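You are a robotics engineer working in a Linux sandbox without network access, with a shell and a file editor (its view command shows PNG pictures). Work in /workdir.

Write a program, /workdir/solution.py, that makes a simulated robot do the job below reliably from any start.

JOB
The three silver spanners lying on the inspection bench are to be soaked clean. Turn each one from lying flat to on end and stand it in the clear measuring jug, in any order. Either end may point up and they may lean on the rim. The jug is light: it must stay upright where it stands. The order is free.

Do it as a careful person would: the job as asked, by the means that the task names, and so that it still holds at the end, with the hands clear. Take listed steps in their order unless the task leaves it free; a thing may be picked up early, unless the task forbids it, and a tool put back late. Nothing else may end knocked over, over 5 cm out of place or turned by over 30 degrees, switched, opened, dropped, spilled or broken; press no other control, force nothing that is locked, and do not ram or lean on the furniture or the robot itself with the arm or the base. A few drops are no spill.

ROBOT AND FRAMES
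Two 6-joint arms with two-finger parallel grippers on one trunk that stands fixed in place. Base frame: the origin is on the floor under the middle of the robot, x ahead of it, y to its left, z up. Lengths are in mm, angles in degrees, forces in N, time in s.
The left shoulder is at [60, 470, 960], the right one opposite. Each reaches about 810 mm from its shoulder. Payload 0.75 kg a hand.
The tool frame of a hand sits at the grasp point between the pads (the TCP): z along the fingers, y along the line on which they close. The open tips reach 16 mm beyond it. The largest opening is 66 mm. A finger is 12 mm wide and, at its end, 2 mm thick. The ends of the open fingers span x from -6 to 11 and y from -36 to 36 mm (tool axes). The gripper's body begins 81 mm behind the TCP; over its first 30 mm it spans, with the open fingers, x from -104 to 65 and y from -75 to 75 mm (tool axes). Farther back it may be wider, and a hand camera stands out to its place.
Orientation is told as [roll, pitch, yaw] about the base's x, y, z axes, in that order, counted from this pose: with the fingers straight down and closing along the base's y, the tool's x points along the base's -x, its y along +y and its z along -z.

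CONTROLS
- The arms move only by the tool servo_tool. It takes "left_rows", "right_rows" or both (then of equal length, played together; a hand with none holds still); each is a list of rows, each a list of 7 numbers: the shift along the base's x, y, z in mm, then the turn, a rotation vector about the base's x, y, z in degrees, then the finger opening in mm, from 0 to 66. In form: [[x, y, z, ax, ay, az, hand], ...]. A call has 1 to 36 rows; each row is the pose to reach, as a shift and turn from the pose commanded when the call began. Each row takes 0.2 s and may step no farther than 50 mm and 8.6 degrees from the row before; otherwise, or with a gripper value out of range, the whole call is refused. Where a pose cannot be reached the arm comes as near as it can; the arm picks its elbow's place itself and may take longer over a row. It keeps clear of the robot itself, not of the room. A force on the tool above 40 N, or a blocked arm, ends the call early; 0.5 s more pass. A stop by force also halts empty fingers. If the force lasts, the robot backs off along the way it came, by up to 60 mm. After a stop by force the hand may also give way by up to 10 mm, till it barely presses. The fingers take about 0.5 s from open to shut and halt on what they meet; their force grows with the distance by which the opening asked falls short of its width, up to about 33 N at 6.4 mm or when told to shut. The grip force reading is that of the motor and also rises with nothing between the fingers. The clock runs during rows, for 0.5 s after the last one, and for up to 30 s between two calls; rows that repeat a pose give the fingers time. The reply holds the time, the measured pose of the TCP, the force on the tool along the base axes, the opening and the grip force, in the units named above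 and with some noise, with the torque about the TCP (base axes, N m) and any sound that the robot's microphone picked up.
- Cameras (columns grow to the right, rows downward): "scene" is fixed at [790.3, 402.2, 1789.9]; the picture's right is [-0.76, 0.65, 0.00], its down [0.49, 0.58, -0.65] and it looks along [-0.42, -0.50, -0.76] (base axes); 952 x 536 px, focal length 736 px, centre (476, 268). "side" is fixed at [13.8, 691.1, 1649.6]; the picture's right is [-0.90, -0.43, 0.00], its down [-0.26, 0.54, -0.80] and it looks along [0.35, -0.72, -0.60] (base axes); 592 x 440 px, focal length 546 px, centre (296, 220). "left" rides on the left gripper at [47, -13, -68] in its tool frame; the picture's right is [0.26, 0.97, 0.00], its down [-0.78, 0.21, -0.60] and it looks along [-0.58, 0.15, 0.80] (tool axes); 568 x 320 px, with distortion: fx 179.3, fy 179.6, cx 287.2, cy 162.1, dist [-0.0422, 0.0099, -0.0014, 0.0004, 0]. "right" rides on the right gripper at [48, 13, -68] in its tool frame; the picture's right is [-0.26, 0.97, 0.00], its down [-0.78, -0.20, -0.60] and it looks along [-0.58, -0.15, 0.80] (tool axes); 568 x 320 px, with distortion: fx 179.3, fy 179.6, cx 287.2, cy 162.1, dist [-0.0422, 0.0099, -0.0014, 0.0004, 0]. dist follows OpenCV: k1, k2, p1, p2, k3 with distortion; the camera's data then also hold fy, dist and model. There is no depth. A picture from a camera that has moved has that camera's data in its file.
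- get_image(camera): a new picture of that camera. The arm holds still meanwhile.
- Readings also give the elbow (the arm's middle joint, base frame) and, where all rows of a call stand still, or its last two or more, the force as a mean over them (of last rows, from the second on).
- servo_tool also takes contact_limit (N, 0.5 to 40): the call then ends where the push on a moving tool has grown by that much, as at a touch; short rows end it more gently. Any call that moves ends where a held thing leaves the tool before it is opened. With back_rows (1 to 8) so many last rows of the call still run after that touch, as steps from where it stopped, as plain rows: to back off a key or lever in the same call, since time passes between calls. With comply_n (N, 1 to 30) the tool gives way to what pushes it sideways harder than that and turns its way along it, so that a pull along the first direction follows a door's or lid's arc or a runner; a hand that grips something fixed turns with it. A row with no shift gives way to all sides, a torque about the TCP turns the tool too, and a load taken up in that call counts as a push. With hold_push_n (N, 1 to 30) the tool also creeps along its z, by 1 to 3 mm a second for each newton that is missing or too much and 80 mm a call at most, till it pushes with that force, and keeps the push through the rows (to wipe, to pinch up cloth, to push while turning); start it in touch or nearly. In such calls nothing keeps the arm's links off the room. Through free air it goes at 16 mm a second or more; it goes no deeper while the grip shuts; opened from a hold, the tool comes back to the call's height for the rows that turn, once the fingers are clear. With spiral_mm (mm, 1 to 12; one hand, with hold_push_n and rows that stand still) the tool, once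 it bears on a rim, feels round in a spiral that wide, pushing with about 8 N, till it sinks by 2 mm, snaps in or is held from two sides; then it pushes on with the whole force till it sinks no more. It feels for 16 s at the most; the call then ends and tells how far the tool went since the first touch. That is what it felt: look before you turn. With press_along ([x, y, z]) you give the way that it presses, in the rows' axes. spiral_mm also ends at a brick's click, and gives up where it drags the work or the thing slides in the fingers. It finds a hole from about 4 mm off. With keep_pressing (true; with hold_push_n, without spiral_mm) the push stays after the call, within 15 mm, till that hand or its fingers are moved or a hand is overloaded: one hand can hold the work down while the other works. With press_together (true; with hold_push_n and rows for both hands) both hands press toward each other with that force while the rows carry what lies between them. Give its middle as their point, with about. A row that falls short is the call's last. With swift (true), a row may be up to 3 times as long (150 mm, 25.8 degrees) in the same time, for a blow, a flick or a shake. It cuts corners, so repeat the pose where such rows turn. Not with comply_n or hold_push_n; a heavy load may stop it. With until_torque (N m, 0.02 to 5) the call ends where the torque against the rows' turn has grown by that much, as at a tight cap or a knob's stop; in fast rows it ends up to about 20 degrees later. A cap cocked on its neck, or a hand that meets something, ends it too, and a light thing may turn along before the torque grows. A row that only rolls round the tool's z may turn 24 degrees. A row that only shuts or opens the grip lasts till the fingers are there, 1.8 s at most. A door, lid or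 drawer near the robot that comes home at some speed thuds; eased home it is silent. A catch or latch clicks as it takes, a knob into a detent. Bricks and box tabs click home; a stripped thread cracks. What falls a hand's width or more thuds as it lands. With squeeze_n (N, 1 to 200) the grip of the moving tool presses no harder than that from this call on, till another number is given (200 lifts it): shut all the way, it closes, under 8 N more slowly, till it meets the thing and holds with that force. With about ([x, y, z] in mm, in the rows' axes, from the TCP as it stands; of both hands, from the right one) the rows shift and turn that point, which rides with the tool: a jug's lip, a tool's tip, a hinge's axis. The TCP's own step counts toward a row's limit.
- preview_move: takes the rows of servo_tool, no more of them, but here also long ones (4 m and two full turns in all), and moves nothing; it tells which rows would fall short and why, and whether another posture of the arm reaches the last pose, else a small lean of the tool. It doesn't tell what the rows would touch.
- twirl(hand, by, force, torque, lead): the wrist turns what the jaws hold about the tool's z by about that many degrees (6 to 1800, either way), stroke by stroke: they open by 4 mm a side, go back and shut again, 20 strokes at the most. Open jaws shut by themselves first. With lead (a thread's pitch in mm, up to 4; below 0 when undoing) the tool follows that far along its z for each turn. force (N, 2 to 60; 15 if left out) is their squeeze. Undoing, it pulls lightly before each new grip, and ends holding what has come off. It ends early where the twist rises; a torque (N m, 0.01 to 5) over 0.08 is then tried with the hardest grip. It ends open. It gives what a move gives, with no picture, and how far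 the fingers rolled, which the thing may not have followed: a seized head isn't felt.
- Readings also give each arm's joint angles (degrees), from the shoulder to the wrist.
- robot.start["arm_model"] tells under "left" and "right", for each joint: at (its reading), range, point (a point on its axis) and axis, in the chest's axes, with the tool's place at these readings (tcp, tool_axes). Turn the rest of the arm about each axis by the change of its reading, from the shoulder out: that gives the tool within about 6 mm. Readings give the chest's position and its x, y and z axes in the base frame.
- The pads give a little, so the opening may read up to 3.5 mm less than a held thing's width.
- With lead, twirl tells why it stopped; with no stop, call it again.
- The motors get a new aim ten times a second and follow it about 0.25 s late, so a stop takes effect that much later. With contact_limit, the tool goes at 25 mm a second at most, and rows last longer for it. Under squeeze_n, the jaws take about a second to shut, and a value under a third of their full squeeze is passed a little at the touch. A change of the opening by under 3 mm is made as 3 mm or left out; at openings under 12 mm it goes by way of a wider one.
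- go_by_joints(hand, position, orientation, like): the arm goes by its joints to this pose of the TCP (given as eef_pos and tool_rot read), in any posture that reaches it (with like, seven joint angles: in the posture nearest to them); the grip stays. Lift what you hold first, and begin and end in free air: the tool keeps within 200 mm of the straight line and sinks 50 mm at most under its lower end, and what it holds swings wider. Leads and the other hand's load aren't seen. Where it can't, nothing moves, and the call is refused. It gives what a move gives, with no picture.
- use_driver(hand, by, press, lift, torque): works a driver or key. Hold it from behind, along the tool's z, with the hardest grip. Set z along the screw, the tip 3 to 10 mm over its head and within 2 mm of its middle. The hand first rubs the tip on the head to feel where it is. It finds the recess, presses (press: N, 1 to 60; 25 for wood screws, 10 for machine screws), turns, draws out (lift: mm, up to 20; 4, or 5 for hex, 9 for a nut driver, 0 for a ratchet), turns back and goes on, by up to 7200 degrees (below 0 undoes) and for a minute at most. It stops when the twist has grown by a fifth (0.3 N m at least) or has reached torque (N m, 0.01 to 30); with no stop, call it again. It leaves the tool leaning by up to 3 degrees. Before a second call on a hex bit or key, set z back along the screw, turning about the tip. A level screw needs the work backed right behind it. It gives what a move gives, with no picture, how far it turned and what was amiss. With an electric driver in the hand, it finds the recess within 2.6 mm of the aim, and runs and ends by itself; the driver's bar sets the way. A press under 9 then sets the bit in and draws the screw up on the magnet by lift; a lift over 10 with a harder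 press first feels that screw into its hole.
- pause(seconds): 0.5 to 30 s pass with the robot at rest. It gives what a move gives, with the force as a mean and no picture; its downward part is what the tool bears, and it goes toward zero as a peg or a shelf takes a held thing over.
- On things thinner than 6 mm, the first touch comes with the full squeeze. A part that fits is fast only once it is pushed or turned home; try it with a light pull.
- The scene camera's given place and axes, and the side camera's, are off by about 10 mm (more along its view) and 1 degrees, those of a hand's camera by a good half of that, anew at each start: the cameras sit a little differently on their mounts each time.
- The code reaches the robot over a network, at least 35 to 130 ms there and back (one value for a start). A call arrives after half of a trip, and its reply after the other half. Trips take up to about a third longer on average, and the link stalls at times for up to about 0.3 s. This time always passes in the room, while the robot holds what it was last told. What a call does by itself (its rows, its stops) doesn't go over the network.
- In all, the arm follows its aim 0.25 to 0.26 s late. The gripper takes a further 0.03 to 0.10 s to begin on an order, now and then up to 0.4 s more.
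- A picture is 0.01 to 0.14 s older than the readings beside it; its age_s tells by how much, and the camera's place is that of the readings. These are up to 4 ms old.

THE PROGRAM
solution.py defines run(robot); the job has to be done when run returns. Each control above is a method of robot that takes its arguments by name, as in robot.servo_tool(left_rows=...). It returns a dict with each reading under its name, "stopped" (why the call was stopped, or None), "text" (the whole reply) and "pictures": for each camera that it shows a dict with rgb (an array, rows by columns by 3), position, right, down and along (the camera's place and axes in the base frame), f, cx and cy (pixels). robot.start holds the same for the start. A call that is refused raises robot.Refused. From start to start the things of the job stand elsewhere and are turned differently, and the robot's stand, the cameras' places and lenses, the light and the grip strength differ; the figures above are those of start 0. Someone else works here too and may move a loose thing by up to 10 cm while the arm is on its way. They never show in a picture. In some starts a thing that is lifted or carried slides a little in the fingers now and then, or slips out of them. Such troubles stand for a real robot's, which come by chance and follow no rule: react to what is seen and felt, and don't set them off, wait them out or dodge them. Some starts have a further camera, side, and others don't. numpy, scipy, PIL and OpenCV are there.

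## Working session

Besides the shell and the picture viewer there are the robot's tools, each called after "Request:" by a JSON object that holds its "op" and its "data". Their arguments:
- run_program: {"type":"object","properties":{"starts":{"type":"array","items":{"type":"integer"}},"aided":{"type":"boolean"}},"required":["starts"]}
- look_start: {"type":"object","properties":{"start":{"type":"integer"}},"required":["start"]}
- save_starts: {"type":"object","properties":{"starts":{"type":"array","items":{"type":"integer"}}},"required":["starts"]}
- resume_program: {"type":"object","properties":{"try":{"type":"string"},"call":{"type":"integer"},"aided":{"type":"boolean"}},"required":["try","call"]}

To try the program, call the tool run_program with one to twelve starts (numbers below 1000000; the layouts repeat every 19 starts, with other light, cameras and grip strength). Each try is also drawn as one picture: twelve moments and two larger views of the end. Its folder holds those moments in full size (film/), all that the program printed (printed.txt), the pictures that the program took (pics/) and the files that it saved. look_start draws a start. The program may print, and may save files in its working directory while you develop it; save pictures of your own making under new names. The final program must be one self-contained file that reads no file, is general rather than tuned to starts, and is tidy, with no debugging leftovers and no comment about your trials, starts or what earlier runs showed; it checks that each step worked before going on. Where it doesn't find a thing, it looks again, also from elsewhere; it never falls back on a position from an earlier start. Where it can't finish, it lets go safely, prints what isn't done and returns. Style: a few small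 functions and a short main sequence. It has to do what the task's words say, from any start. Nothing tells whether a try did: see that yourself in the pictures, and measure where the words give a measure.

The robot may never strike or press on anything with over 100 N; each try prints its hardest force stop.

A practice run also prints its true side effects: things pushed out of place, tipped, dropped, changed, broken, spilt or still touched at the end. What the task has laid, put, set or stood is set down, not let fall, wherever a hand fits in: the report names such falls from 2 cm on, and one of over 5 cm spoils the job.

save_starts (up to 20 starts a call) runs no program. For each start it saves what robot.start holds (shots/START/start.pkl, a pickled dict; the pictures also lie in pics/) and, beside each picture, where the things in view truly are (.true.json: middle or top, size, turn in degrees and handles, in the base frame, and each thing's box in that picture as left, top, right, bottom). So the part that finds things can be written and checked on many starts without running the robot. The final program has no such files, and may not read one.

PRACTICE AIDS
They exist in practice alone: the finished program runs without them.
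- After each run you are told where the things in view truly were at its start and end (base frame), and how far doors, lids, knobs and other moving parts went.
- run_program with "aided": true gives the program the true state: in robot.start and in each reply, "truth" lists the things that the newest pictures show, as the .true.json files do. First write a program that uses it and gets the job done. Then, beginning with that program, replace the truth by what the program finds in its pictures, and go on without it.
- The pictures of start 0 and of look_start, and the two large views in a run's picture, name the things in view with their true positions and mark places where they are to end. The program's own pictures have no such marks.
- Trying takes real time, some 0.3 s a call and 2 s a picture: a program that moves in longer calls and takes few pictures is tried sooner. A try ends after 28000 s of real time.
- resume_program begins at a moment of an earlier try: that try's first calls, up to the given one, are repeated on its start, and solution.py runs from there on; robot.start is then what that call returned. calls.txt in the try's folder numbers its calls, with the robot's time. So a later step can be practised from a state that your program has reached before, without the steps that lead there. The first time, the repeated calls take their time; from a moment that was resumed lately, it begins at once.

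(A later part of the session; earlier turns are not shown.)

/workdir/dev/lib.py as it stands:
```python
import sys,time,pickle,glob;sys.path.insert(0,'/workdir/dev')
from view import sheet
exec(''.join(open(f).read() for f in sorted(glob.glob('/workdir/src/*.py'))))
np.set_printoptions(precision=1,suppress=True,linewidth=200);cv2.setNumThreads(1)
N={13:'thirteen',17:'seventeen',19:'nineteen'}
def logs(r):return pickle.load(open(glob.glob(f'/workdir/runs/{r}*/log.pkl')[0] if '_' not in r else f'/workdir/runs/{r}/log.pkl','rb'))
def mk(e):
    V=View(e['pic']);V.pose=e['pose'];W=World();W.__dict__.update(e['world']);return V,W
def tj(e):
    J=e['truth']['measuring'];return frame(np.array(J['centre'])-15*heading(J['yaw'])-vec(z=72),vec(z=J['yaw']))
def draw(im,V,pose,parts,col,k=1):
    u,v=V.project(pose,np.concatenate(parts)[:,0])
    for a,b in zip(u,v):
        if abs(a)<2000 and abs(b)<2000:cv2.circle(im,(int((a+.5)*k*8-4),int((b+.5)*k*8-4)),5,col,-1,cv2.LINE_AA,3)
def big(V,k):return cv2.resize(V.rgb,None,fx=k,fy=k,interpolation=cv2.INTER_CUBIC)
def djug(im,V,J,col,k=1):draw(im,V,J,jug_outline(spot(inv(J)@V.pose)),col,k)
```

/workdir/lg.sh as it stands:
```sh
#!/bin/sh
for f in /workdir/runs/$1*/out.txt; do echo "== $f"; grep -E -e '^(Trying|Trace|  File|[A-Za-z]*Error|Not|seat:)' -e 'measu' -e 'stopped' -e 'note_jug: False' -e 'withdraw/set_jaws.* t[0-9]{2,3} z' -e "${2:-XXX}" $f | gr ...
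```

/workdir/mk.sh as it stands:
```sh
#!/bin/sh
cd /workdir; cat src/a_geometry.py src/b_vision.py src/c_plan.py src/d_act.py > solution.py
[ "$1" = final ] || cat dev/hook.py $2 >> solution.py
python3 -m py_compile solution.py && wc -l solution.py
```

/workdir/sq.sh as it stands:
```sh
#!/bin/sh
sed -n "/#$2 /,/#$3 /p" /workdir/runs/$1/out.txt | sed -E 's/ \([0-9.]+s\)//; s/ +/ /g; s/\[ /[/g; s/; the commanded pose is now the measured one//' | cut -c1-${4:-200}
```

```bash
cd /workdir; cat src/d_act.py; cat dev/hook.py
```

```text
# ---------------------------------------------------------------- moving

class Setback(Exception):
    """A step that did not work and is to be tried again."""


class Arm:
    """An arm with its hand camera. Moves count from the measured pose, which takes up the give of the soft joints."""

    def __init__(self, robot, hand, world):
        self.robot, self.hand, self.world = robot, hand, world
        self.held = self.grip = self.first_grip = self.origin = self.target = None
        self.view = self.empty_view = self.mount = None
        self.jaws, self.mounts, self.way_out, self.sag = OPEN, [], [], frame()
        self.read(robot.start)

    def read(self, reply):
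        turn = euler("xyz", *reply[self.hand + "_tool_rot"]).as_rotvec(degrees=True)
        self.tool = frame(reply[self.hand + "_eef_pos"]) @ self.sag @ frame(turn=turn) @ frame(turn=vec(y=180))
        self.opening = reply[self.hand + "_opening"]

    def servo(self, rows, **options):
        rows = np.asarray(rows, float)
        aims = spot(self.tool) + rows[:, :3]
        try:
            reply = self.robot.servo_tool(**{self.hand + "_rows": rows.tolist()}, **options)
        except self.robot.Refused as refusal:
            raise Setback(refusal) from None
        self.read(reply)
        if self.held and self.opening < 1.2:
            self.note_loss()
            raise Setback("the spanner slipped out")
        if reply["stopped"]:
            self.world.bumps.append(aims[:norm(aims - spot(self.tool), axis=1).argmin() + 3][-1])
            self.world.knocks += rows[:, :3].any()
            raise Setback(reply["stopped"])

    def note_loss(self):
        """A spanner that slipped out is sought where it came from, unless it was well down in the jug."""
        if self.target is not None:
            self.world.standing[self.held] = self.target
        lowest = min(place(self.tool, self.load()), key=lambda point: point[2]) - spot(self.world.jug)
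        if self.target is None or norm(lowest[:2]) > JUG_FOOT or lowest[2] > JUG_HEIGHT / 3:
            self.world.dropped.add(self.held)
            self.world.lying[self.held] = self.origin
        self.held = None

    def play(self, poses):
        start = self.tool
        for i in range(0, len(poses), 36):
            self.servo([[*(spot(pose) - spot(start)), *turn_between(start, pose), self.jaws] for pose in poses[i:i + 36]])
            start = poses[i:i + 36][-1]

    def follow(self, route, step):
        effort = np.cumsum([max(norm(spot(b) - spot(a)) / step, norm(turn_between(a, b)) / 6) for a, b in zip(route, route[1:])])
        self.play(route[1:][np.searchsorted(effort, np.linspace(0, effort[-1], int(effort[-1]) + 2)[1:])])

    def glide(self, goal, step):
        part = np.linspace(0, 1, 200)[:, None]
        shift, turn = spot(goal) - spot(self.tool), turn_between(self.tool, goal)
        self.follow(frame(part * shift) @ about(spot(self.tool), part * turn) @ self.tool, step)

    def is_at(self, goal, within):
        return norm(spot(goal) - spot(self.tool)) < within and norm(turn_between(self.tool, goal)) < min(0.7 * within, 10)

    def move(self, goal, step=12, within=5):
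        """Goes straight to the goal and makes up for what friction leaves."""
        for _ in range(3):
            if not self.is_at(goal, within):
                self.glide(goal, step)

    def reach(self, goal, step=12, within=5):
        self.move(goal, step, within)
        if not self.is_at(goal, within + 15):
            raise Setback("the arm did not get there")

    def load(self):
        """Points of what the hand holds, in the tool's frame."""
        return place(inv(self.grip), fill(spanner_boxes(self.held), 25)) if self.held else np.array([FINGERTIP])

    def travel(self, goal):
        route = plan_route(self.world, self, goal)
        if route is None:
            self.world.bumps.append(spot(goal))
            raise Setback("there is no clear way")
        self.follow(route, 20 if self.held else 30)
        self.reach(goal, within=8)

    def withdraw(self):
        """Lets go of what is not to be held and leaves jug or bench by the way noted; only then do empty fingers open wide."""
        if not self.held and self.jaws == 0 and self.opening > 1.2:
            self.set_jaws(min(self.opening + 14, 66))
        while self.way_out:
            self.reach(self.way_out[0], 8, 14)
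            del self.way_out[0]
        if not self.held:
            self.set_jaws(OPEN)

    def set_jaws(self, opening):
        if opening != self.jaws:
            self.jaws = opening
            self.play([self.tool] * 2)

    def meets(self, goal, step, slack):
        """Sinks on toward the goal and tells whether something holds the hand up; if so, it takes the push off."""
        self.glide(raised(goal, min(self.tool[2, 3] - goal[2, 3], 0)), step)
        short = self.tool[2, 3] - goal[2, 3]
        if short > slack:
            self.glide(raised(self.tool, short + 1), 20)
        return short > slack

    def seat(self, goal):
        """Sinks to the goal or a little beyond till borne from below; tells whether it is."""
        return any(self.meets(raised(goal, -depth), 4, 4.5) for depth in (6, 12, 18, 24, 30))

    def pinch(self):
        """Feels for the bench and shuts the jaws with their tips kept lightly on it."""
        self.jaws = 0
        self.servo([[0, 0, 0, 0, 0, 0, jaws] for jaws in [OPEN] * 7 + [0] * 5], hold_push_n=3, press_along=[0, 0, -1])

    def look(self):
        """The hand camera's view past fingers and load, placed by where it has seen the open fingertips."""
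        self.view = view = take_view(self.robot, self.hand)
        if not self.held:
            self.empty_view = view
            if len(self.mounts) < 5:
                self.mounts.append(find_mount(view, self.tool, self.opening))
        self.mount = best_of(self.mounts + [(0.15, inv(self.tool) @ view.pose)])[1]
        view.pose, view.pivot = self.tool @ self.mount, spot(self.tool @ frame(vec(z=10)))
        if self.held:
            self.note_slide()
            for box in spanner_boxes(self.held):
                view.hide(self.tool @ inv(self.grip), fill([box], 8))
        for side in (1, -1):
            view.hide(self.tool, (FINGER_SHADOW + vec(y=self.opening / 2)) * (1, side, 1))
        return view

    def note_slide(self):
        """Measures how the spanner lies in the fingers, between which it can slide and swing."""
        swings = about(vec(2, 0, 10), vec(y=[-8, 0, 8, 18, 28]))
        guesses = [*(self.tool @ swings @ inv(self.grip)), self.tool @ inv(self.grip) @ frame(turn=vec(180))]
        score, pose = best_of(fit_held(self.view, self.held, guess) for guess in guesses)
        swing = norm(np.cross(pose[:3, 0], guesses[1][:3, 0]))
        if score > 0.165 + 0.05 * swing:
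            self.grip = squared(inv(pose) @ self.tool)
        return score, pose


def take_view(robot, camera):
    return View(robot.get_image(camera=camera)["pictures"][camera])


# ---------------------------------------------------------------- keeping track

def tell_apart(world, found):
    """The sizes that best suit the lengths of the spanners found, and the places where each was last."""
    scores, lengths, poses = zip(*found)
    doubts = np.interp(scores, (0.6, 0.95), (0.1, 0.025))

    def misfit(sizes):
        scales = np.divide(lengths, [LENGTHS[size] for size in sizes])
        common = np.average(scales, weights=doubts ** -2)
        moves = [min(norm(spot(pose) - spot(world.lying[size])), 60) if size in world.lying else 200 if size in world.standing else 40
                 for size, pose in zip(sizes, poses)]
        return np.sum(((scales - common) / doubts) ** 2 + np.divide(moves, 30) ** 2) + (common - 1) ** 2 / (0.0025 + doubts.min() ** 2)

    return min(permutations(LENGTHS, len(found)), key=misfit)


def note_spanners(world, view):
    """Notes the lying spanners in view and gives their sizes. A faint match doesn't turn a known one end for end."""
    found = [item for item in find_spanners(view) if not (world.standing and behind_jug(view, world.jug, item[2]))]
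    found = [item for i, item in enumerate(found[:3]) if i < 3 - len(world.standing) or item[0] > 0.8]
    seen = {}
    for size, (score, length, pose) in zip(found and tell_apart(world, found), found):
        old = world.lying.get(size, pose)
        if abs(length / LENGTHS[size] - 1) < 0.15:
            seen[size] = old if score < 0.8 and overlap(old, pose) and old[:3, 0] @ pose[:3, 0] < 0 else pose
    kept = {size: old for size, old in world.lying.items() if not any(overlap(old, pose) for pose in seen.values())}
    world.lying = kept | seen
    return seen


def behind_jug(view, jug, pose):
    sight = np.linspace(spot(pose), spot(view.pose), 200) - spot(jug)
    return np.any((norm(sight[:, :2], axis=1) < JUG_FOOT) & (sight[:, 2] < JUG_HEIGHT + 20))


def note_jug(world, arm, least=0.18):
    """Finds the jug anew in the hand's view and tells whether it stands upright. Its axis shows how far the hand sags."""
    score, pose = fit_jug(arm.view, world.jug, 14, 2.5)
    if score < 0.25 and (moved := find_jug(arm.view, world.jug[:2, 3] + [[-130], [130]]))[0] > max(least, score) + 0.03:
        score, pose = moved
    score_upright, pose = fit_jug(arm.view, flat(pose, 0), 8, np.interp(score, (0.16, 0.26), (1, 2.5)))
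    if max(score, score_upright) < least or abs(spot(inv(pose) @ arm.tool)[2] - arm.tool[2, 3] + BENCH) > 20:
        return False
    sag = np.degrees(np.cross(pose[:3, 2], vec(z=1)))
    upright = about(spot(arm.tool), sag)
    arm.sag, arm.tool, arm.view.pose = frame(turn=sag) @ arm.sag, upright @ arm.tool, upright @ arm.view.pose
    world.jug = frame((*spot(upright @ pose)[:2], BENCH))
    return True


def check_jug(arm, world, tool):
    """Looks at the jug from one place after another till it is seen standing."""
    for lookout, least in zip(plan_jug_looks(world, arm, tool), (0.18, 0.16, 0.14)):
        arm.travel(lookout)
        arm.look()
        if note_jug(world, arm, least):
            return
    world.jug_lost = True
    raise Setback("the jug is not in sight")


def park(arm, inward=-15):
    """Folds the arm up over its shoulder, away from the things on the bench, and only then swings it round."""
    postures = grid([350, 400], range(-75, 76, 5), [10], [0], [108], [0])
    for pan in (posture(arm.hand, arm.tool)[1], -inward * np.sign(SHOULDERS[arm.hand][1])):
        astray = abs(postures[:, 1] - pan) / 15 - postures[:, 0] / 100
        arm.travel(next(cheapest(arm.world, arm.hand, tool_at(arm.hand, postures), astray)))


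def survey(robot, arms, world):
    """Looks the bench over with every camera; each time but the first from other places."""
    world.surveys += 1
    if world.surveys > 1:
        swings = dict(zip(SHOULDERS, LOOKOUTS[(world.surveys - 2) % len(LOOKOUTS)]))
        for arm in sorted(arms, key=lambda arm: swings[arm.hand]):
            park(arm, swings[arm.hand])
    fixed = [take_view(robot, camera) for camera in ("scene", "side") if camera in robot.start["pictures"]]
    near = [arm.look() for arm in arms]
    if world.press is None:
        world.press = find_press(fixed + near)
    for views, least in ((fixed, 0.18), (near, 0.24)):
        score, jug = best_of(map(find_jug, views if world.jug_lost else []))
        if score > least:
            world.jug, world.jug_lost = frame((*spot(jug)[:2], BENCH)), False
    for i, view in enumerate(fixed + near):
        if i == 0 or len(world.lying) + len(world.standing) < len(LENGTHS):
            note_spanners(world, view)


# ---------------------------------------------------------------- the job

def choose(arms, world):
    """Looks at the next spanner from above, with the arm that suits it put first; gives (size, grip, where to lay it first or None)."""
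    hand, size, grip, _ = plan_pick(world, [arm.hand for arm in arms])
    arms.sort(key=lambda arm: arm.hand != hand)
    arm, other = arms
    world.tries[size] += 1
    if min(norm((spot(other.tool) - spot(pose))[:2]) for pose in (world.lying[size], world.jug)) < 400:
        park(other)
    for lookout in plan_looks(world, arm, size, grip, high=True):
        arm.travel(lookout)
        arm.look()
        note_jug(world, arm)
        seen = note_spanners(world, arm.view)
        for pose in (face_up(world.lying[size]) for size in seen):
            if len(world.places) < 4 and not any(overlap(pose, known) for known in world.places):
                world.places.append(pose)
        if size in seen:
            return plan_pick(world, [hand])[1:]
    world.lying.pop(size, None)
    raise Setback("the spanner is not where it was")


def straddle(arm, world, size, grip):
    """Sets the open fingertips on the bench astride the shank and sees how far they are off the plan, along and across it."""
    spanner = face_up(world.lying[size])
    tool = spanner @ grip
    arm.reach(raised(tool, 34))
    arm.way_out = [lifted(arm.hand, tool, 70)]
    arm.reach(raised(tool, 18), 6, 3)
    arm.glide(raised(tool, -2), 4)
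    if arm.tool[2, 3] > tool[2, 3] + 5:
        arm.glide(tool, 4)
    score, seen = fit_astride(arm.look(), size, world.lying[size])
    if score < 0.19 - 0.03 * world.tries[size]:
        raise Setback("the spanner is not between the fingers as planned")
    world.lying[size] = frame((spot(seen) - spot(spanner)) * (0.7, 0.7, 0)) @ world.lying[size]
    return spot((inv(face_up(world.lying[size])) @ arm.tool - grip) @ frame(FINGERTIP))[:2]


def grasp(arm, world, size, grip):
    """Checks the spanner's place from near, then takes it by the edges of its shank."""
    arm.travel(next(plan_looks(world, arm, size, grip, high=False)))
    score, seen = fit_lying(arm.look(), size, world.lying[size])
    if score < max(0.55 - 0.1 * world.tries[size], 0.2) or norm(spot(seen) - spot(world.lying[size])) > 30:
        raise Setback("the spanner has moved")
    world.lying[size] = flat(seen, 6)
    along, across = straddle(arm, world, size, grip)
    if abs(across) > 9 or not -7 < along * np.sign(grip[0, 0]) < 11:
        along, across = straddle(arm, world, size, grip)
    arm.pinch()
    if not 1.2 < arm.opening < 1.2 * size + 1:
        raise Setback("the fingers missed the shank")
    tool = face_up(world.lying[size]) @ frame(vec(along)) @ grip
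    arm.grip = arm.first_grip = squared(inv(world.lying.pop(size)) @ tool)
    arm.held, arm.origin, arm.target = size, flat(tool @ inv(arm.grip), 6), None
    world.standing.pop(size, None)
    world.dropped.discard(size)
    world.tries[size], world.snags, world.surveys = 0, [], 1


def lay_down(arm, world, goal):
    """Carries the spanner low to a place on the bench and lets go. One that is held on its edge is rolled over first."""
    goal = face_up(goal) @ inv(face_up(arm.origin)) @ arm.origin
    tool = goal @ arm.first_grip
    if arm.tool[2, 3] < BENCH + 40:
        arm.move(raised(arm.tool, 18), 8)
    else:
        arm.travel(lifted(arm.hand, tool, 70 + max(BENCH - place(tool, arm.load())[:, 2].min(), 0)))
    arm.way_out, arm.target = [lifted(arm.hand, tool, 70)], None
    arm.reach(raised(tool, 24), 8)
    arm.seat(tool)
    if arm.opening < 8:
        rolled = raised(about(spot(goal), np.outer([30, -30], goal[:3, 0])) @ arm.tool, 10)
        arm.move(rolled[world.cost(arm.hand, rolled).argmin()])
    world.lying[arm.held], arm.held = goal, None
    arm.withdraw()


def line_up(arm, world):
    """Turns the held spanner on end beside the jug, looks at both, and brings it over the mouth; gives the way in."""
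    if arm.tool[2, 3] < BENCH + 120:
        arm.move(lifted(arm.hand, arm.tool, 60), within=30)
    arm.look()
    before = spot(world.jug)
    check_jug(arm, world, plan_stand(world, arm.hand, arm.held, arm.grip)[1][-2] @ arm.grip)
    if norm(spot(world.jug) - before) > 45:
        raise Setback("the jug has moved")
    cost, way = plan_stand(world, arm.hand, arm.held, arm.grip, arm.tool)
    end_on = abs(arm.grip[0, 2]) > 0.77
    if cost + 150 * end_on > 50 * 2 ** world.regrips:
        world.regrips += 1
        lay_down(arm, world, arm.origin)
        raise Setback("the spanner sits badly in the fingers")
    arm.target = way[-1]
    arm.travel(world.jug @ way[0] @ arm.grip)
    arm.look()
    return plan_stand(world, arm.hand, arm.held, arm.grip, arm.tool)[1]


def lower(arm, world, way):
    """Lowers the spanner into the jug and tells whether it is felt on the floor."""
    over, *descent, floor, _ = (world.jug @ pose @ arm.grip for pose in way)
    arm.reach(over, 10)
    arm.way_out = [over]
    arm.glide(descent[0], 10)
    for tool in descent:
        if arm.meets(tool, 10, 28) or not arm.is_at(tool, 5) and arm.meets(tool, 10, 10):
            return False
    return arm.seat(floor) and arm.tool[2, 3] < floor[2, 3] + 16 + 4 * len(world.snags)


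def stand(arm, world, way):
    """Stands the spanner on the jug's floor, lets it lean on the rim and draws the hand out."""
    if not lower(arm, world, way):
        world.snags.append(spot(world.jug @ way[-2])[:2])
        raise Setback("the spanner did not reach the jug's floor")
    world.standing[arm.held], arm.held = way[-1], None
    arm.way_out = [raised(arm.tool, up) @ frame(vec(z=-back)) for up, back in ((35, 12), (60, 100))]
    arm.withdraw()
    check_jug(arm, world, arm.tool)


def next_step(robot, arms, world, last):
    arm = arms[0]
    arm.withdraw()
    if arm.held:
        world.tries[arm.held] += 1
        if last or world.jug_lost or world.tries[arm.held] > 4 or arm.opening < 8:
            lay_down(arm, world, arm.origin)
        else:
            stand(arm, world, line_up(arm, world))
    elif last:
        return True
    elif world.lying and not world.jug_lost and (world.press is not None or world.surveys > 3):
        size, grip, goal = choose(arms, world)
        grasp(arms[0], world, size, grip)
        if goal is not None:
            lay_down(arms[0], world, goal)
    else:
        survey(robot, arms, world)
        return not world.missing() or world.surveys > len(LOOKOUTS) and (world.jug_lost or not world.lying)


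def run(robot):
    world = World()
    arms = sorted((Arm(robot, hand, world) for hand in SHOULDERS), key=lambda arm: abs(arm.tool[1, 3]))
    for steps_left in range(STEPS, 0, -1):
        try:
            if next_step(robot, arms, world, last=steps_left <= 4 or world.knocks >= KNOCKS):
                break
        except Setback as setback:
            print("Trying again:", setback)
    for part in world.missing():
        print("Not done:", part)

# ---- dev hooks
import pickle,builtins,time as _time,sys as _sys,traceback as _tb
np.set_printoptions(precision=1,suppress=True,linewidth=220)
_OUT=open('out.txt','w');_LOG=[];_T={};_S={'n':0,'t':0}
def print(*a): builtins.print(*a,file=_OUT,flush=True)
_N={13:'thirteen',17:'seventeen',19:'nineteen'}
def _who():
    f=_sys._getframe(2);o=[]
    while f and f.f_code.co_name not in('run',):
        if f.f_code.co_name not in('play','follow','w','<dictcomp>','servo','move','glide','meets','<genexpr>'):o.append(f.f_code.co_name)
        f=f.f_back
    return '/'.join(o[::-1][-2:])
def _truth(r):
    t=r.get('truth')
    if not t:return ''
    t=t['things'] if isinstance(t,dict) else t;o=''
    for x in t:
        k=x['name'].replace('oil ','oil').split()[0];old=_T.get(k);_T[k]=x
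        if 'tilt' in x and k!='steel' and old and (norm(np.subtract(old['centre'],x['centre']))>1.2 or abs(old['tilt']-x['tilt'])>1):o+=f" [{k[:5]} {np.int32(x['centre'])} y{x['yaw']:.0f} t{x['tilt']} z{x['foot_top_z'][0]-860:.0f}]"
    return o
class _Proxy:
    def __init__(s,r):s.r=r;s.start=r.start;s.Refused=r.Refused;_truth(r.start)
    def servo_tool(s,**k):
        r=s.r.servo_tool(**k);h='left' if 'left_rows' in k else 'right';_S['n']+=1;rows=k[h+'_rows']
        print(f"  #{_S['n']} {r['t']:.0f}s {_who()} {h[0]} n{len(rows)} d{np.int32(np.round(rows[-1]))} p{np.int32(np.round(r[h+'_eef_pos']))} F{np.int32(r[h+'_ft_force'])} o{r[h+'_opening']}",r['stopped'] or '',_truth(r))
        return r
    def get_image(s,camera):
        r=s.r.get_image(camera=camera);_S['n']+=1;print(f"  #{_S['n']} pic {camera}",_truth(r));return r
def _wrap(name,after,owner=None):
    f=getattr(owner,name) if owner else globals()[name]
    def w(*a,**k):
        t=_time.process_time();r=f(*a,**k);m=after(r,*a,**k)
        if m:print(f'{name}: {m} ({_time.process_time()-t:.1f}s)')
        return r
    setattr(owner,name,w) if owner else globals().__setitem__(name,w)
def _look(v,arm,picture=None):
    import copy
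    v.id=len(_LOG);_LOG.append(dict(pic=v.lens,pose=v.pose,tool=arm.tool,hand=arm.hand,open=arm.opening,held=arm.held,grip=arm.grip,truth=dict(_T),world=copy.deepcopy(arm.world.__dict__),who=_who(),n=_S['n']))
    if arm.held:print(f"note_grip: v{v.id} {_S['fs'][0]:.2f} {_g(inv(_S['fs'][1])@arm.tool)} true {spot(arm.grip@inv(arm.tool)@frame(_T[_N[arm.held]]['centre'])) if _T else ''}")
    return f"view {v.id} {arm.hand} q{posture(arm.hand,arm.tool).round()}"+(f" mount {arm.mounts[-1][0]:.2f} {spot(arm.mounts[-1][1])}" if v.id<6 and arm.mounts else '')
_wrap('look',_look,Arm)
def _tj():
    J=_T.get('measuring');return np.array(J['centre'])-15*heading(J['yaw'])-vec(z=72) if J else 0
_wrap('note_jug',lambda r,w,v,*a:_S.__setitem__('jz',v.tool[2,3]-860-spot(inv(_S['fj'][1])@_LOG[-1]['tool'])[2]) or f"{r} {spot(w.jug)-_tj()} score {_S['fj'][0]:.2f} z {_S['jz']:.0f} sag {np.degrees(v.sag[:2,2])}")
_wrap('fit_jug',lambda r,*a:_S.__setitem__('fj',r))
_wrap('note_slide',lambda r,*a:_S.__setitem__('fs',r),Arm)
_wrap('fit_lying',lambda r,v,n,P,*a,**k:f"{r[0]:.2f} shift {spot(inv(face_up(P))@r[1])} turn {turn_between(P,r[1])} err {spot(r[1])-(_T[_N[n]]['centre'] if _N[n] in _T else 0)}")
_wrap('fit_astride',lambda r,v,n,P:f'{r[0]:.2f} {spot(inv(P)@r[1])}')
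_wrap('straddle',lambda r,*a:f'{r}')
_wrap('find_spanners',lambda r,*a:_S.__setitem__('found',r))
_wrap('note_spanners',lambda r,w,v,*a:' '.join(f"{s:.2f}/{l:.0f}" for s,l,_ in _S['found'])+' -> '+' '.join(f"{n}:{spot(w.lying[n])-(_T[_N[n]]['centre'] if _N[n] in _T else 0)} y{bearing(w.lying[n][:3,0]):.0f}{'F' if w.lying[n][2,2]<0 else ''}" for n in r))
def _g(G):return f"tip{place(G,np.array([FINGERTIP]))[0]} lean{np.degrees(np.arcsin(G[2,0]*np.sign(G[2,2]))):.0f} az{bearing(G[:3,0]):.0f} side{np.degrees(G[2,1]):.0f}"
_wrap('plan_pick',lambda r,*a:r and f"{r[0]} {r[1]} {_g(r[2])} {'' if r[3] is None else 'drag to '+str(spot(r[3]))}")
def _ps(r,W,h,n,G,*a):
    c,way=r;P=frame(spot(W.jug))@way[-2];fan=bearing(spot(W.jug)-SHOULDERS[h]);up=P[:3,0]*np.sign(P[2,0]);foot=frame(turn=vec(z=-fan))[:3,:3]@(spot(way[-2])-up*LENGTHS[n]/2)
    return a and f"{c:.1f} foot{foot[:2].round()} lean{np.degrees(np.arccos(up[2])):.0f} az{bearing(up)-fan:.0f} tool{bearing((P@G)[:3,2])-fan:.0f} q{posture(h,P@G).round()} entry{posture(h,frame(spot(W.jug))@way[0]@G).round()} centre {spot(way[-2])+_tj()}"
_wrap('plan_stand',_ps)
def _seat(r,arm,goal):
    if arm.held and _who().endswith('lower'):
        T=_T.get(_N[arm.held]);a=arm.look();f=fit_jug(a,arm.world.jug,8,2.5)
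        return f"{r} high {arm.tool[2,3]-goal[2,3]:.0f} true {T['foot_top_z'][0]-860 if T else 0} jugz {_S.get('jz',0):.0f} inside score {f[0]:.2f} {spot(f[1])-spot(arm.world.jug)}"
_wrap('seat',_seat,Arm)
_run=run
def run(robot):
    try:_run(_Proxy(robot))
    except Exception:print(_tb.format_exc());builtins.print('CRASH')
    finally:pickle.dump(_LOG,open('log.pkl','wb'))
```

```bash
cd /workdir; ./mk.sh final; cp -r src src_026; ./lg.sh 026_start5 'fit_lying' | head -60
```

```text
1063 solution.py
== /workdir/runs/026_start5/out.txt
fit_lying: 0.73 shift [-7.2 -18.6 7. ] turn [2.1 -1.8 5. ] err [-1.2 18.9 9. ]
seat: True high 1 true 15.0 jugz 2
 #35 60s withdraw/set_jaws o27.3 [thirt [486 -298 945] y42 t65 z4]
fit_lying: 0.71 shift [6.9 -12.5 2.4] turn [0.1 -1.4 5.3] err [-6.1 4.7 3.4]
seat: True high 7 true 1.0 jugz 4
 #70 126s withdraw/set_jaws o32.2 [seven [491 -330 955] y13 t64 z0]
fit_lying: 0.12 shift [-12.1 -18.4 6.7] turn [2. -1.7 -3.1] err [-6.3 5. 7.7]
Trying again: the spanner has moved
fit_lying: 0.15 shift [-12.4 -13.8 6.1] turn [-0. -3.6 1.2] err [8.4 16.5 7.1]
Trying again: the spanner has moved
fit_lying: 0.13 shift [-4.6 -9.5 5.9] turn [2.3 -1.8 -3.9] err [4.8 3.2 6.9]
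Trying again: the spanner has moved
fit_lying: 0.12 shift [-9.4 -11.5 -5.7] turn [-1.5 1.2 -1.2] err [4.8 13.8 -4.7]
Trying again: the spanner has moved
fit_lying: 0.14 shift [-6.6 -10.4 4.2] turn [1. -1. -4.] err [1.7 0.2 5.2]
Trying again: the spanner has moved
fit_lying: 0.15 shift [-11.9 -11.3 -4.4] turn [-1.9 1.5 1.1] err [11.8 15.6 -3.4]
Trying again: the spanner has moved
fit_lying: 0.14 shift [-6. -9.8 12.2] turn [3.1 -2.9 -4.3] err [8.3 11.7 13.2]
Trying again: the spanner has moved
fit_lying: 0.20 shift [-13.5 -18.2 5.7] turn [2.3 -0.7 2.2] err [6.8 19.6 6.7]
Trying again: the spanner has moved
fit_lying: 0.16 shift [-5.2 -8.4 -7.6] turn [-1.5 1.4 -2.5] err [11.2 13.8 -6.6]
Trying again: the spanner has moved
fit_lying: 0.14 shift [-8.7 -11.3 -8.9] turn [-2.3 0.7 -1.1] err [9.8 14.1 -7.9]
Trying again: the spanner has moved
fit_lying: 0.11 shift [-4.8 -8.8 9.2] turn [2.3 -2.5 -4. ] err [8. 8.7 10.2]
Trying again: the spanner has moved
fit_lying: 0.15 shift [-7.2 -8.5 -7.2] turn [-1.4 2.3 0.5] err [11.8 12.9 -6.2]
Trying again: the spanner has moved
fit_lying: 0.13 shift [-1.7 -9.6 7.5] turn [2.4 -2.4 -4.2] err [4.6 7.3 8.5]
Trying again: the spanner has moved
fit_lying: 0.13 shift [-11.2 -10.7 4. ] turn [0.9 -1.4 -3.5] err [3.9 1.8 5. ]
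Trying again: the spanner has moved
fit_lying: 0.12 shift [-4.8 -9.9 1.9] turn [1.1 0.1 0.1] err [1.1 12.9 2.9]
Trying again: the spanner has moved
fit_lying: 0.13 shift [-10.8 -11.6 3.9] turn [1.4 -1. -3.9] err [1.7 2.3 4.9]
Trying again: the spanner has moved
fit_lying: 0.13 shift [-6.5 -8.7 9.8] turn [2.4 -2.7 -2.7] err [9.1 12.3 10.8]
Trying again: the spanner has moved
fit_lying: 0.14 shift [-6.4 -10.7 -6.6] turn [-1. 1.8 -0.4] err [5.9 11.4 -5.6]
Trying again: the spanner has moved
fit_lying: 0.13 shift [-24.8 -13.3 -0.5] turn [-0.7 -0. -1.6] err [10.2 13.6 0.5]
Trying again: the spanner has moved
fit_lying: 0.13 shift [-5.1 -7.7 -6.6] turn [-2.3 1.6 -0.6] err [4.2 11.1 -5.6]
Trying again: the spanner has moved
fit_lying: 0.08 shift [-0.3 -11.5 -3.1] turn [-2.8 1.9 8.9] err [-4.6 -3.6 -2.1]
Trying again: the spanner has moved
fit_lying: 0.10 shift [-11.3 -14.8 8.5] turn [2.1 -1.9 -3.8] err [1. 3.7 9.5]
Trying again: the spanner has moved
fit_lying: 0.12 shift [-9.8 -12.2 5.2] turn [1.6 -1.6 -4.2] err [2. 2.2 6.2]
Trying again: the spanner has moved
fit_lying: 0.17 shift [-8.3 -10. 1.5] turn [-0.2 -0.2 0.5] err [9.6 17.5 2.5]
Trying again: the spanner has moved
fit_lying: 0.14 shift [-7.7 -10.1 13.5] turn [3.9 -3.8 -2.9] err [5.9 11.7 14.5]
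Trying again: the spanner has moved
fit_lying: 0.18 shift [-6.5 -12. 8.9] turn [1.1 -2. 2.4] err [-1.3 17.1 9.9]
Trying again: the spanner has moved
fit_lying: 0.12 shift [-10.1 -9.7 6.2] turn [0.7 -1.7 0.1] err [4. 0.8 7.2]
```

Request:
{"op": "run_program", "data": {"starts": [200,201]}}

```text
start 200: the program ran to its end; ended at 514 s after 269 calls; force stops 0; side effects: none; picture: runs/027_start200/film.png
truly, at the start (base frame, mm): nineteen millimetre spanner middle [440.0, 50.0, 865.0], turned -90.0 degrees; measuring jug middle [565.0, 10.0, 932.0], turned 0.0 degrees; seventeen millimetre spanner middle [380.0, 50.0, 865.0], turned -90.0 degrees; thirteen millimetre spanner middle [320.0, 50.0, 864.0], turned -90.0 degrees; press ram middle [410.0, 300.0, 1052.0], slid to -0.0 (shut 0.0, open 60.0); press lever middle [452.0, 356.0, 1180.0], turned to -0.0 degrees (shut 0.0, open 100.0); steel end plug middle [550.0, 220.0, 871.0], turned -90.0 degrees
truly, at the end (base frame, mm): nineteen millimetre spanner middle [564.0, 37.0, 959.0], turned 154.0 degrees; measuring jug middle [558.0, 34.0, 932.0], turned 13.0 degrees; seventeen millimetre spanner middle [561.0, 19.0, 952.0], turned 150.0 degrees; thirteen millimetre spanner middle [543.0, 22.0, 939.0], turned 135.0 degrees; press lever middle [452.0, 356.0, 1180.0], turned to -0.0 degrees (shut 0.0, open 100.0); press ram middle [410.0, 300.0, 1052.0], slid to -0.0 (shut 0.0, open 60.0); oil can middle [410.0, 600.0, 953.0], turned -15.0 degrees
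truly, parts that move: press ram slides from 0 (shut) to 60 (open) mm: -0 at the start, -0 to -0 on the way, -0 at the end; press lever turns from 0 (shut) to 100 (open) degrees: -0 at the start, -0 to -0 on the way, -0 at the end; jaw drawer slides from 0 (shut) to 380 (open) mm: 0 at the start, 0 to 0 on the way, 0 at the end; toggle clamp bar turns from -3 (shut) to 100 (open) degrees: 81.1 at the start, 81.1 to 81.1 on the way, 81.1 at the end; toggle clamp link turns from -170 (shut) to 15 (open) degrees: -116.5 at the start, -116.5 to -116.5 on the way, -116.5 at the end
Trying again: the spanner is not between the fingers as planned
Trying again: the spanner slipped out
Trying again: the spanner sits badly in the fingers
Trying again: the spanner slipped out
Trying again: the spanner did not reach the jug's floor
Trying again: the spanner slipped out
Trying again: the spanner is not where it was
Not done: standing the 13 mm spanner in the jug

start 201: the program ran to its end; ended at 352 s after 189 calls; force stops 0; side effects: none; picture: runs/027_start201/film.png
truly, at the start (base frame, mm): nineteen millimetre spanner middle [390.0, 0.0, 865.0], turned -90.0 degrees; measuring jug middle [515.0, -40.0, 932.0], turned 0.0 degrees; seventeen millimetre spanner middle [330.0, 0.0, 865.0], turned -90.0 degrees; thirteen millimetre spanner middle [270.0, 0.0, 864.0], turned -90.0 degrees; press lever middle [402.0, 306.0, 1180.0], turned to -0.0 degrees (shut 0.0, open 100.0); press ram middle [360.0, 250.0, 1052.0], slid to -0.0 (shut 0.0, open 60.0); oil can middle [360.0, 550.0, 953.0], turned -15.0 degrees; rubber stamp middle [550.0, 430.0, 899.0], turned -10.0 degrees; steel end plug middle [495.0, 315.0, 871.0], turned 50.0 degrees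; oil pad tin middle [535.0, 560.0, 870.0], turned -90.0 degrees; degreaser spray bottle trigger middle [680.0, 601.0, 1040.0], turned to -0.0 degrees (shut 0.0, open 20.0); steel end plug middle [510.0, 240.0, 871.0], turned -20.0 degrees; degreaser spray bottle middle [680.0, 570.0, 972.0], turned -90.0 degrees
truly, at the end (base frame, mm): nineteen millimetre spanner middle [501.0, -64.0, 957.0], turned 135.0 degrees; measuring jug middle [514.0, -43.0, 932.0], turned 1.0 degrees; seventeen millimetre spanner middle [521.0, -45.0, 955.0], turned 50.0 degrees; thirteen millimetre spanner middle [504.0, -40.0, 939.0], turned 42.0 degrees; press lever middle [402.0, 306.0, 1180.0], turned to -0.0 degrees (shut 0.0, open 100.0); press ram middle [360.0, 250.0, 1052.0], slid to -0.0 (shut 0.0, open 60.0); oil can middle [360.0, 550.0, 953.0], turned -15.0 degrees
truly, parts that move: press lever turns from 0 (shut) to 100 (open) degrees: -0 at the start, -0 to -0 on the way, -0 at the end; press ram slides from 0 (shut) to 60 (open) mm: -0 at the start, -0 to -0 on the way, -0 at the end; degreaser spray bottle trigger turns from 0 (shut) to 20 (open) degrees: -0 at the start, -0 to -0 on the way, -0 at the end; jaw drawer slides from 0 (shut) to 380 (open) mm: 0 at the start, 0 to 0 on the way, 0 at the end
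Trying again: the spanner is not between the fingers as planned
```

```bash
cd /workdir; ./sq.sh 026_start5 72 90; cat dev/show.py
```

```text
 #72 131s withdraw/reach r n15 d[-62 19 98 1 -1 0 32] p[426 -286 1135] F[2 0 -8] o32.2 
 #73 132s withdraw/set_jaws r n2 d[0 0 0 0 0 0 42] p[426 -286 1136] F[2 0 -7] o42.3 
 #74 134s check_jug/travel r n4 d[-89 -3 -36 0 0 0 42] p[338 -288 1110] F[8 11 2] o42.3 
 #75 135s travel/reach r n1 d[-1 -1 -10 -1 1 0 42] p[335 -291 1101] F[4 10 5] o42.3 
 #76 pic right 
look: view 17 right q[386. 58. 43. -46. 78. -106.]
note_jug: True [0.9 15. 0. ] score 0.27 z 8 sag [5.6 -2.7]
plan_pick: right 19 tip[18. 0. -6.] lean44 az-18 side-6 drag to [342.3 -126. 866. ]
 #77 144s choose/travel r n20 d[21 2 45 62 19 -99 42] p[353 -290 1147] F[-13 -6 -13] o42.3 
 #78 145s travel/reach r n2 d[3 1 0 3 -10 -1 42] p[362 -287 1142] F[14 7 10] o42.3 
 #79 pic right 
look: view 18 right q[503. 28. 41. 6. 98. -33.]
note_jug: True [0.1 -9.8 0. ] score 0.18 z -3 sag [3.6 -1.2]
note_spanners: 1.15/210 -> 19:[-2.2 -16.7 1. ] y-136
plan_pick: right 19 tip[0. 0. -6.] lean44 az-24 side0 drag to [361.3 -150.2 866. ]
 #80 151s grasp/travel r n10 d[-46 -7 -221 9 -24 -15 42] p[307 -303 926] F[-7 -8 0] o42.3 
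 #81 152s travel/reach r n2 d[9 9 -5 1 1 1 42] p[316 -292 920] F[-9 -7 0] o42.3 
 #82 pic right 
look: view 19 right q[242. 43. 59. -29. 26. 17.]
fit_lying: 0.12 shift [-12.1 -18.4 6.7] turn [2. -1.7 -3.1] err [-6.3 5. 7.7]
Trying again: the spanner has moved
plan_pick: right 19 tip[0. 0. -6.] lean44 az-24 side0 drag to [361.3 -150.2 866. ]
 #83 158s choose/travel r n10 d[57 32 226 -16 30 15 42] p[376 -256 1146] F[-13 -8 -14] o42.3 
 #84 pic right 
look: view 20 right q[541. 33. 45. 1. 108. -31.]
note_jug: True [2.1 -1.5 0. ] score 0.22 z 2 sag [2. -3.5]
note_spanners: 1.13/215 -> 19:[8.7 -2.1 1. ] y-137
plan_pick: right 19 tip[18. 0. -6.] lean44 az-24 side0 drag to [342.3 -126. 866. ]
 #85 166s grasp/travel r n11 d[-50 -22 -225 12 -28 -18 42] p[324 -282 920] F[-8 -9 0] o42.3 
 #86 pic right 
look: view 21 right q[262. 44. 60. -29. 30. 21.]
fit_lying: 0.15 shift [-12.4 -13.8 6.1] turn [-0. -3.6 1.2] err [8.4 16.5 7.1]
Trying again: the spanner has moved
plan_pick: right 19 tip[18. 0. -6.] lean44 az-24 side0 drag to [342.3 -126. 866. ]
 #87 172s choose/travel r n10 d[37 -7 226 -6 23 19 42] p[363 -286 1145] F[-12 -5 -12] o42.3 
 #88 pic right 
look: view 22 right q[497. 27. 40. 7. 95. -36.]
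note_jug: True [3.7 -5. 0. ] score 0.20 z 1 sag [1.8 -3. ]
note_spanners: 1.15/217 -> 19:[7.9 -6.9 1. ] y-137
plan_pick: right 19 tip[18. 0. -6.] lean44 az-24 side0 drag to [342.3 -126. 866. ]
 #89 180s grasp/travel r n10 d[-37 2 -225 6 -23 -18 42] p[322 -288 922] F[-7 -8 0] o42.3 
 #90 pic right 
from lib import *
ids=[(logs(r),i) for r,I in zip(sys.argv[1].split("+"),sys.argv[2].split("+")) for i in eval(I+",")];k=float(sys.argv[3]) if len(sys.argv)>3 else 1;ims=[]
for L,i in ids:
    e=L[i];V,_=mk(e);im=big(V,k);n=L[min(i+1,len(L)-1)];W=mk(n)[1]
    if len(sys.argv)<5:
        if W.jug is not None:djug(im,V,W.jug,(255,0,0),k)
        for s,P in W.lying.items():draw(im,V,P,spanner_outline(s),(0,0,255),k)
        for s,P in W.standing.items():
            if s!=e['held']:draw(im,V,frame(spot(W.jug))@P,spanner_outline(s),(255,0,255),k)
        if e['held']:draw(im,V,e['tool']@inv(n['grip']),spanner_outline(e['held']),(255,255,0),k)
    ims.append((im,f"{i} {e['who']}"))
sheet(ims,2 if k>1 else 3,'/tmp/s.png',int(568*k),int(320*k))
```

View /workdir/runs/027_start200/film.png

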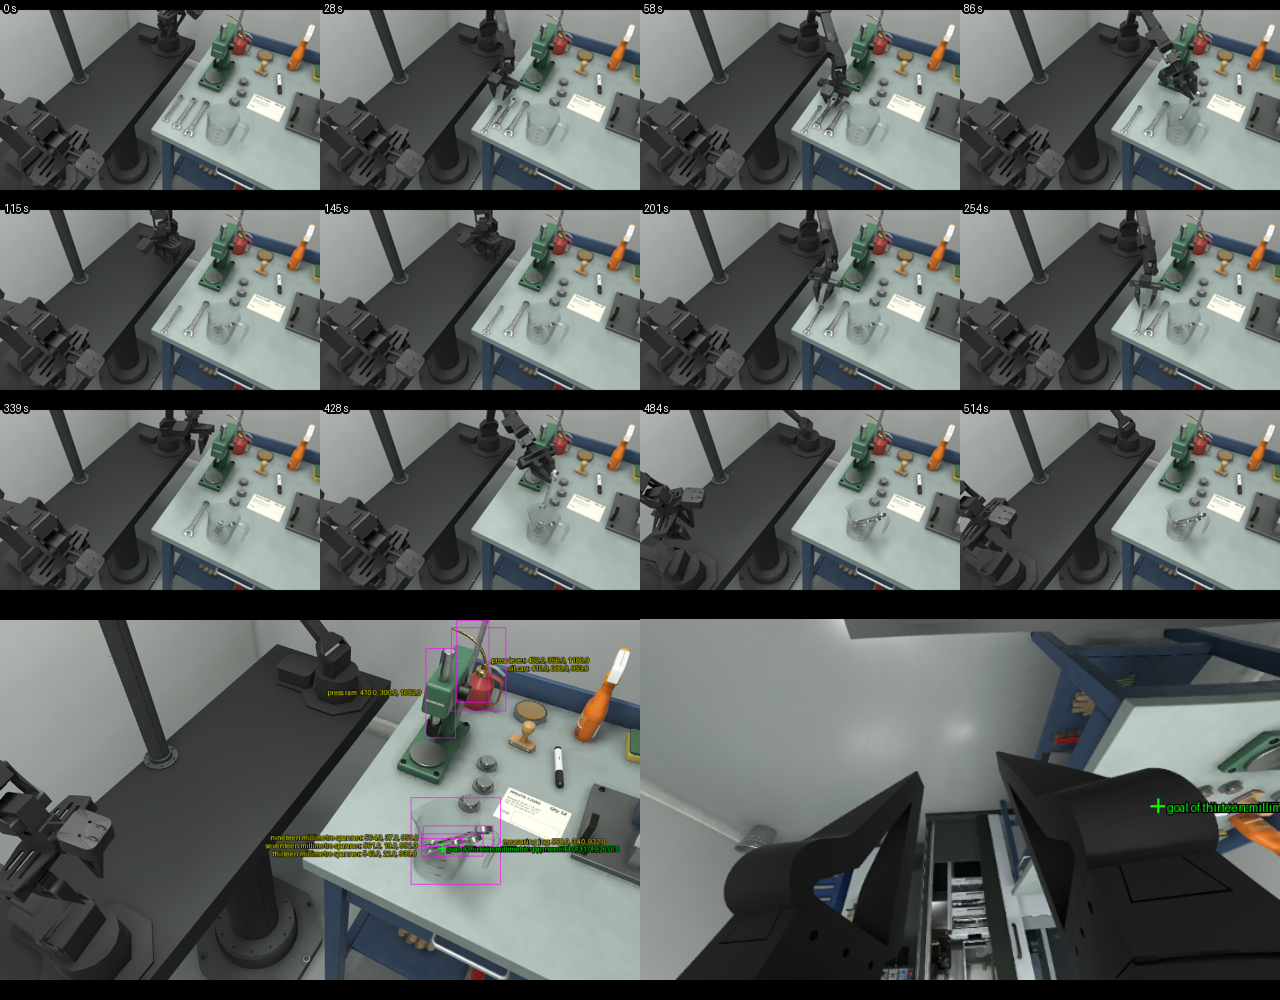

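```bash
cd /workdir/dev; python3 show.py 026_start5 18,19,20,21 1.3
```

```text
(no output)
```

View /tmp/s.png

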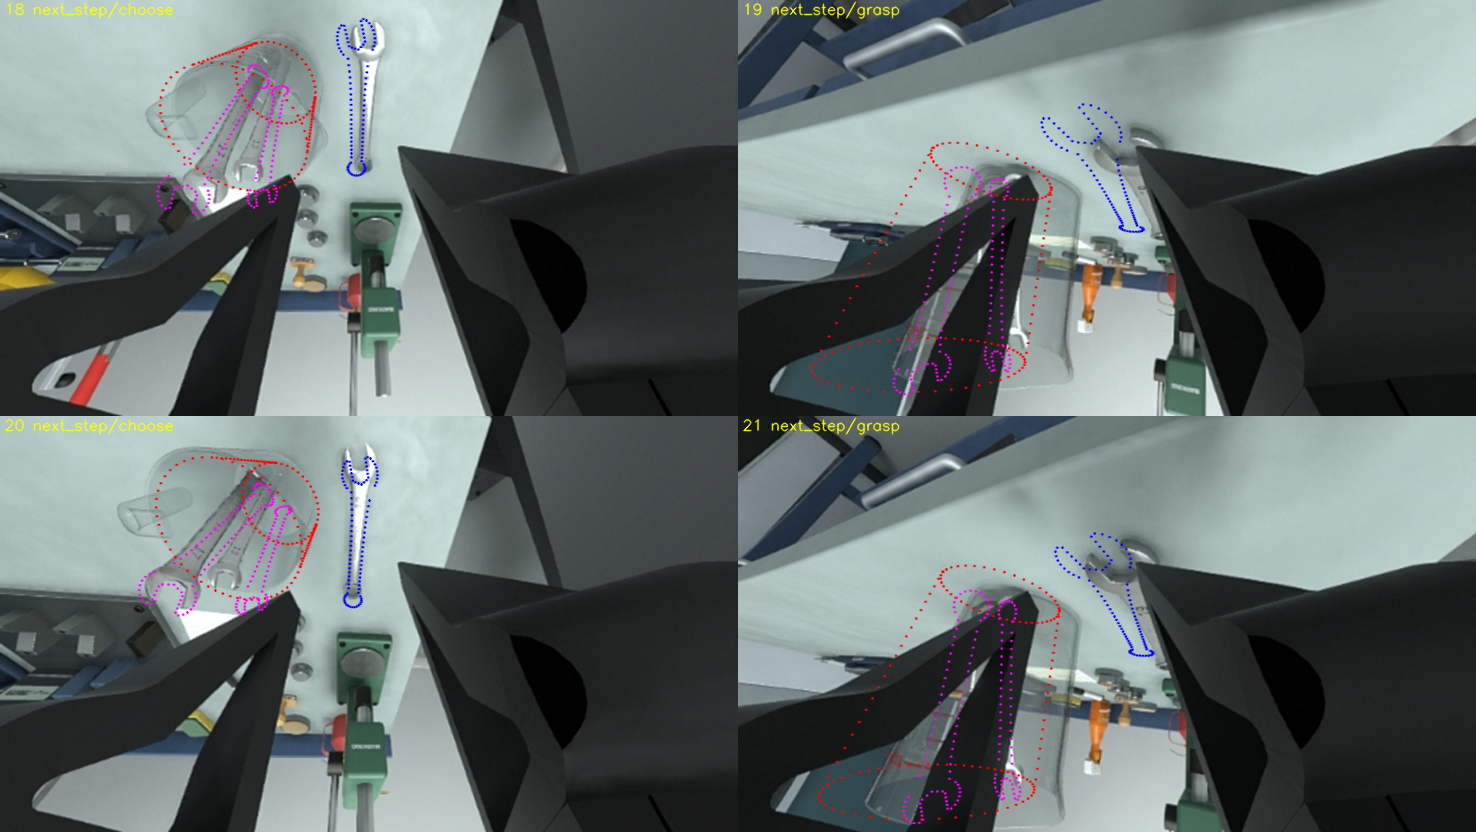

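```bash
cd /workdir; head -30 runs/026_start7/out.txt | sed -E 's/ +/ /g' | cut -c1-220; grep -B6 -A3 'pinch.*stopped' runs/026_start7/out.txt runs/026_start18/out.txt -h | sed -E 's/ +/ /g' | cut -c1-260
```

```text
 #1 pic scene 
 #2 pic side 
 #3 pic left 
look: view 0 left q[535. -36. 31. 0. 121. -36.] mount 0.48 [ 44.7 -10.9 -66.6] (0.3s)
 #4 pic right 
look: view 1 right q[466. -0. 31. 0. 109. 0.] mount 0.48 [ 52.3 11.1 -72.5] (0.4s)
note_spanners: 0.95/173 0.90/216 0.90/199 -> 13:[ 0.6 -33.7 2. ] y-89 19:[ 0. -29. 1.] y-90 17:[ -1.8 -32.1 1. ] y-89 (1.0s)
plan_pick: left 13 tip[-46. 0. -6.] lean28 az180 side0 (3.1s)
 #5 15s choose/travel l n19 d[ 3 -119 -72 -10 -7 -109 42] p[ 284 193 1150] F[ 1 -1 7] o42.2 
 #6 pic left 
look: view 2 left q[515. -46. 41. -9. 102. 60.] mount 0.40 [ 44. -10. -65.8] (0.3s)
note_jug: True [-0.1 -0.5 0. ] score 0.36 z -5 sag [2.3 2.8] (0.1s)
note_spanners: 0.67/158 -> 13:[ 57.5 -16.6 2. ] y-92 (0.7s)
plan_pick: left 13 tip[-46. 0. -6.] lean28 az180 side0 (2.7s)
 #7 22s grasp/travel l n8 d[ 46 18 -228 -7 -1 17 42] p[329 208 922] F[ 1 -1 5] o42.2 
 #8 pic left 
look: view 3 left q[370. -35. 66. -21. 54. 69.] mount 0.29 [ 41.4 -12.5 -68.9] (0.4s)
fit_lying: 0.60 shift [ 0.6 -4. -2.5] turn [ 0.7 -0.3 -1.1] err [ 53.5 -17.1 -0.5] (0.1s)
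 #9 24s straddle/reach l n3 d[ -3 -25 -12 -8 -1 0 42] p[326 184 909] F[ 1 -1 7] o42.2 
 #10 25s straddle/reach l n3 d[ 0 -2 -15 0 0 0 42] p[328 184 895] F[3 0 6] o42.2 
 #11 27s grasp/straddle l n6 d[ -1 -1 -21 0 0 0 42] p[327 183 876] F[ 3 0 16] o42.2 
 #12 pic left 
look: view 4 left q[345. -35. 74. -38. 40. 85.] mount 0.29 [ 40.2 -11.2 -67. ] (0.4s)
fit_astride: 0.20 [-7.6 -3.9 0.3] (0.1s)
straddle: [5.6 3.2] (0.6s)
 #13 30s grasp/pinch l n12 d[0 0 0 0 0 0 0] p[324 182 876] F[-1 2 9] o16.3 [seven [329 149 865] y-89 t1 z-2]
 #14 33s withdraw/reach l n9 d[ 2 1 70 -7 -7 0 0] p[327 183 931] F[ 11 -10 -3] o16.3 [seven [333 150 925] y-89 t9 z48]
 #15 34s withdraw/reach l n2 d[-1 0 15 -1 -1 0 0] p[325 184 944] F[ 3 -6 -8] o16.3 [seven [331 151 938] y-90 t10 z59]
 #16 36s next_step/line_up l n6 d[ 0 0 60 -6 -6 0 0] p[ 325 184 1002] F[ 0 -1 -10] o16.3 [seven [ 332 150 1001] y-91 t18 z110]
 #17 pic left 
 #60 122s straddle/reach l n3 d[ -1 1 -17 0 0 0 42] p[267 197 894] F[2 0 7] o42.2 
 #61 124s grasp/straddle l n5 d[ 1 -1 -20 0 0 0 42] p[267 196 877] F[ 1 2 16] o42.5 
 #62 pic left 
look: view 13 left q[295. -40. 72. -40. 37. 84.] (0.0s)
fit_astride: 0.27 [-8. -4.4 0.3] (0.1s)
straddle: [6.6 2.8] (0.2s)
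 #63 126s grasp/pinch l n12 d[0 0 0 0 0 0 0] p[266 195 876] F[ 1 -1 -3] o16.3 stopped in row 8 (left hand): the force on the tool passed its limit at 40 N (the readings are from after the stop); the commanded pose is now the measured one 
Trying again: stopped in row 8 (left hand): the force on the tool passed its limit at 40 N (the readings are from after the stop); the commanded pose is now the measured one
 #64 127s withdraw/set_jaws l n2 d[ 0 0 0 0 0 0 30] p[266 195 876] F[ 0 0 -2] o30.6 
 #65 130s withdraw/reach l n9 d[ 2 1 70 -9 -8 0 30] p[268 195 942] F[ 9 -10 -2] o30.6 
--
 #80 171s straddle/reach l n2 d[ 0 0 -6 1 0 0 42] p[331 195 894] F[0 0 3] o41.8 
 #81 173s grasp/straddle l n5 d[ 0 0 -20 0 0 0 42] p[331 194 876] F[ 1 5 15] o42.2 
 #82 pic left 
look: view 19 left q[343. -33. 74. -38. 41. 86.] (0.0s)
fit_astride: 0.27 [ 1.5 -5.4 -5.2] (0.1s)
straddle: [-0.8 4.3] (0.2s)
 #83 175s grasp/pinch l n12 d[0 0 0 0 0 0 0] p[329 194 876] F[-1 1 0] o27.9 stopped in row 8 (left hand): the force on the tool passed its limit at 40 N (the readings are from after the stop); the commanded pose is now the measured one [seven [333 149 865] y-8
Trying again: stopped in row 8 (left hand): the force on the tool passed its limit at 40 N (the readings are from after the stop); the commanded pose is now the measured one
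 #84 176s withdraw/set_jaws l n2 d[ 0 0 0 0 0 0 42] p[329 194 876] F[ 5 -1 1] o41.8 
 #85 179s withdraw/reach l n9 d[ 2 0 70 -7 -8 0 42] p[330 192 941] F[ 9 -8 -2] o41.8 
```

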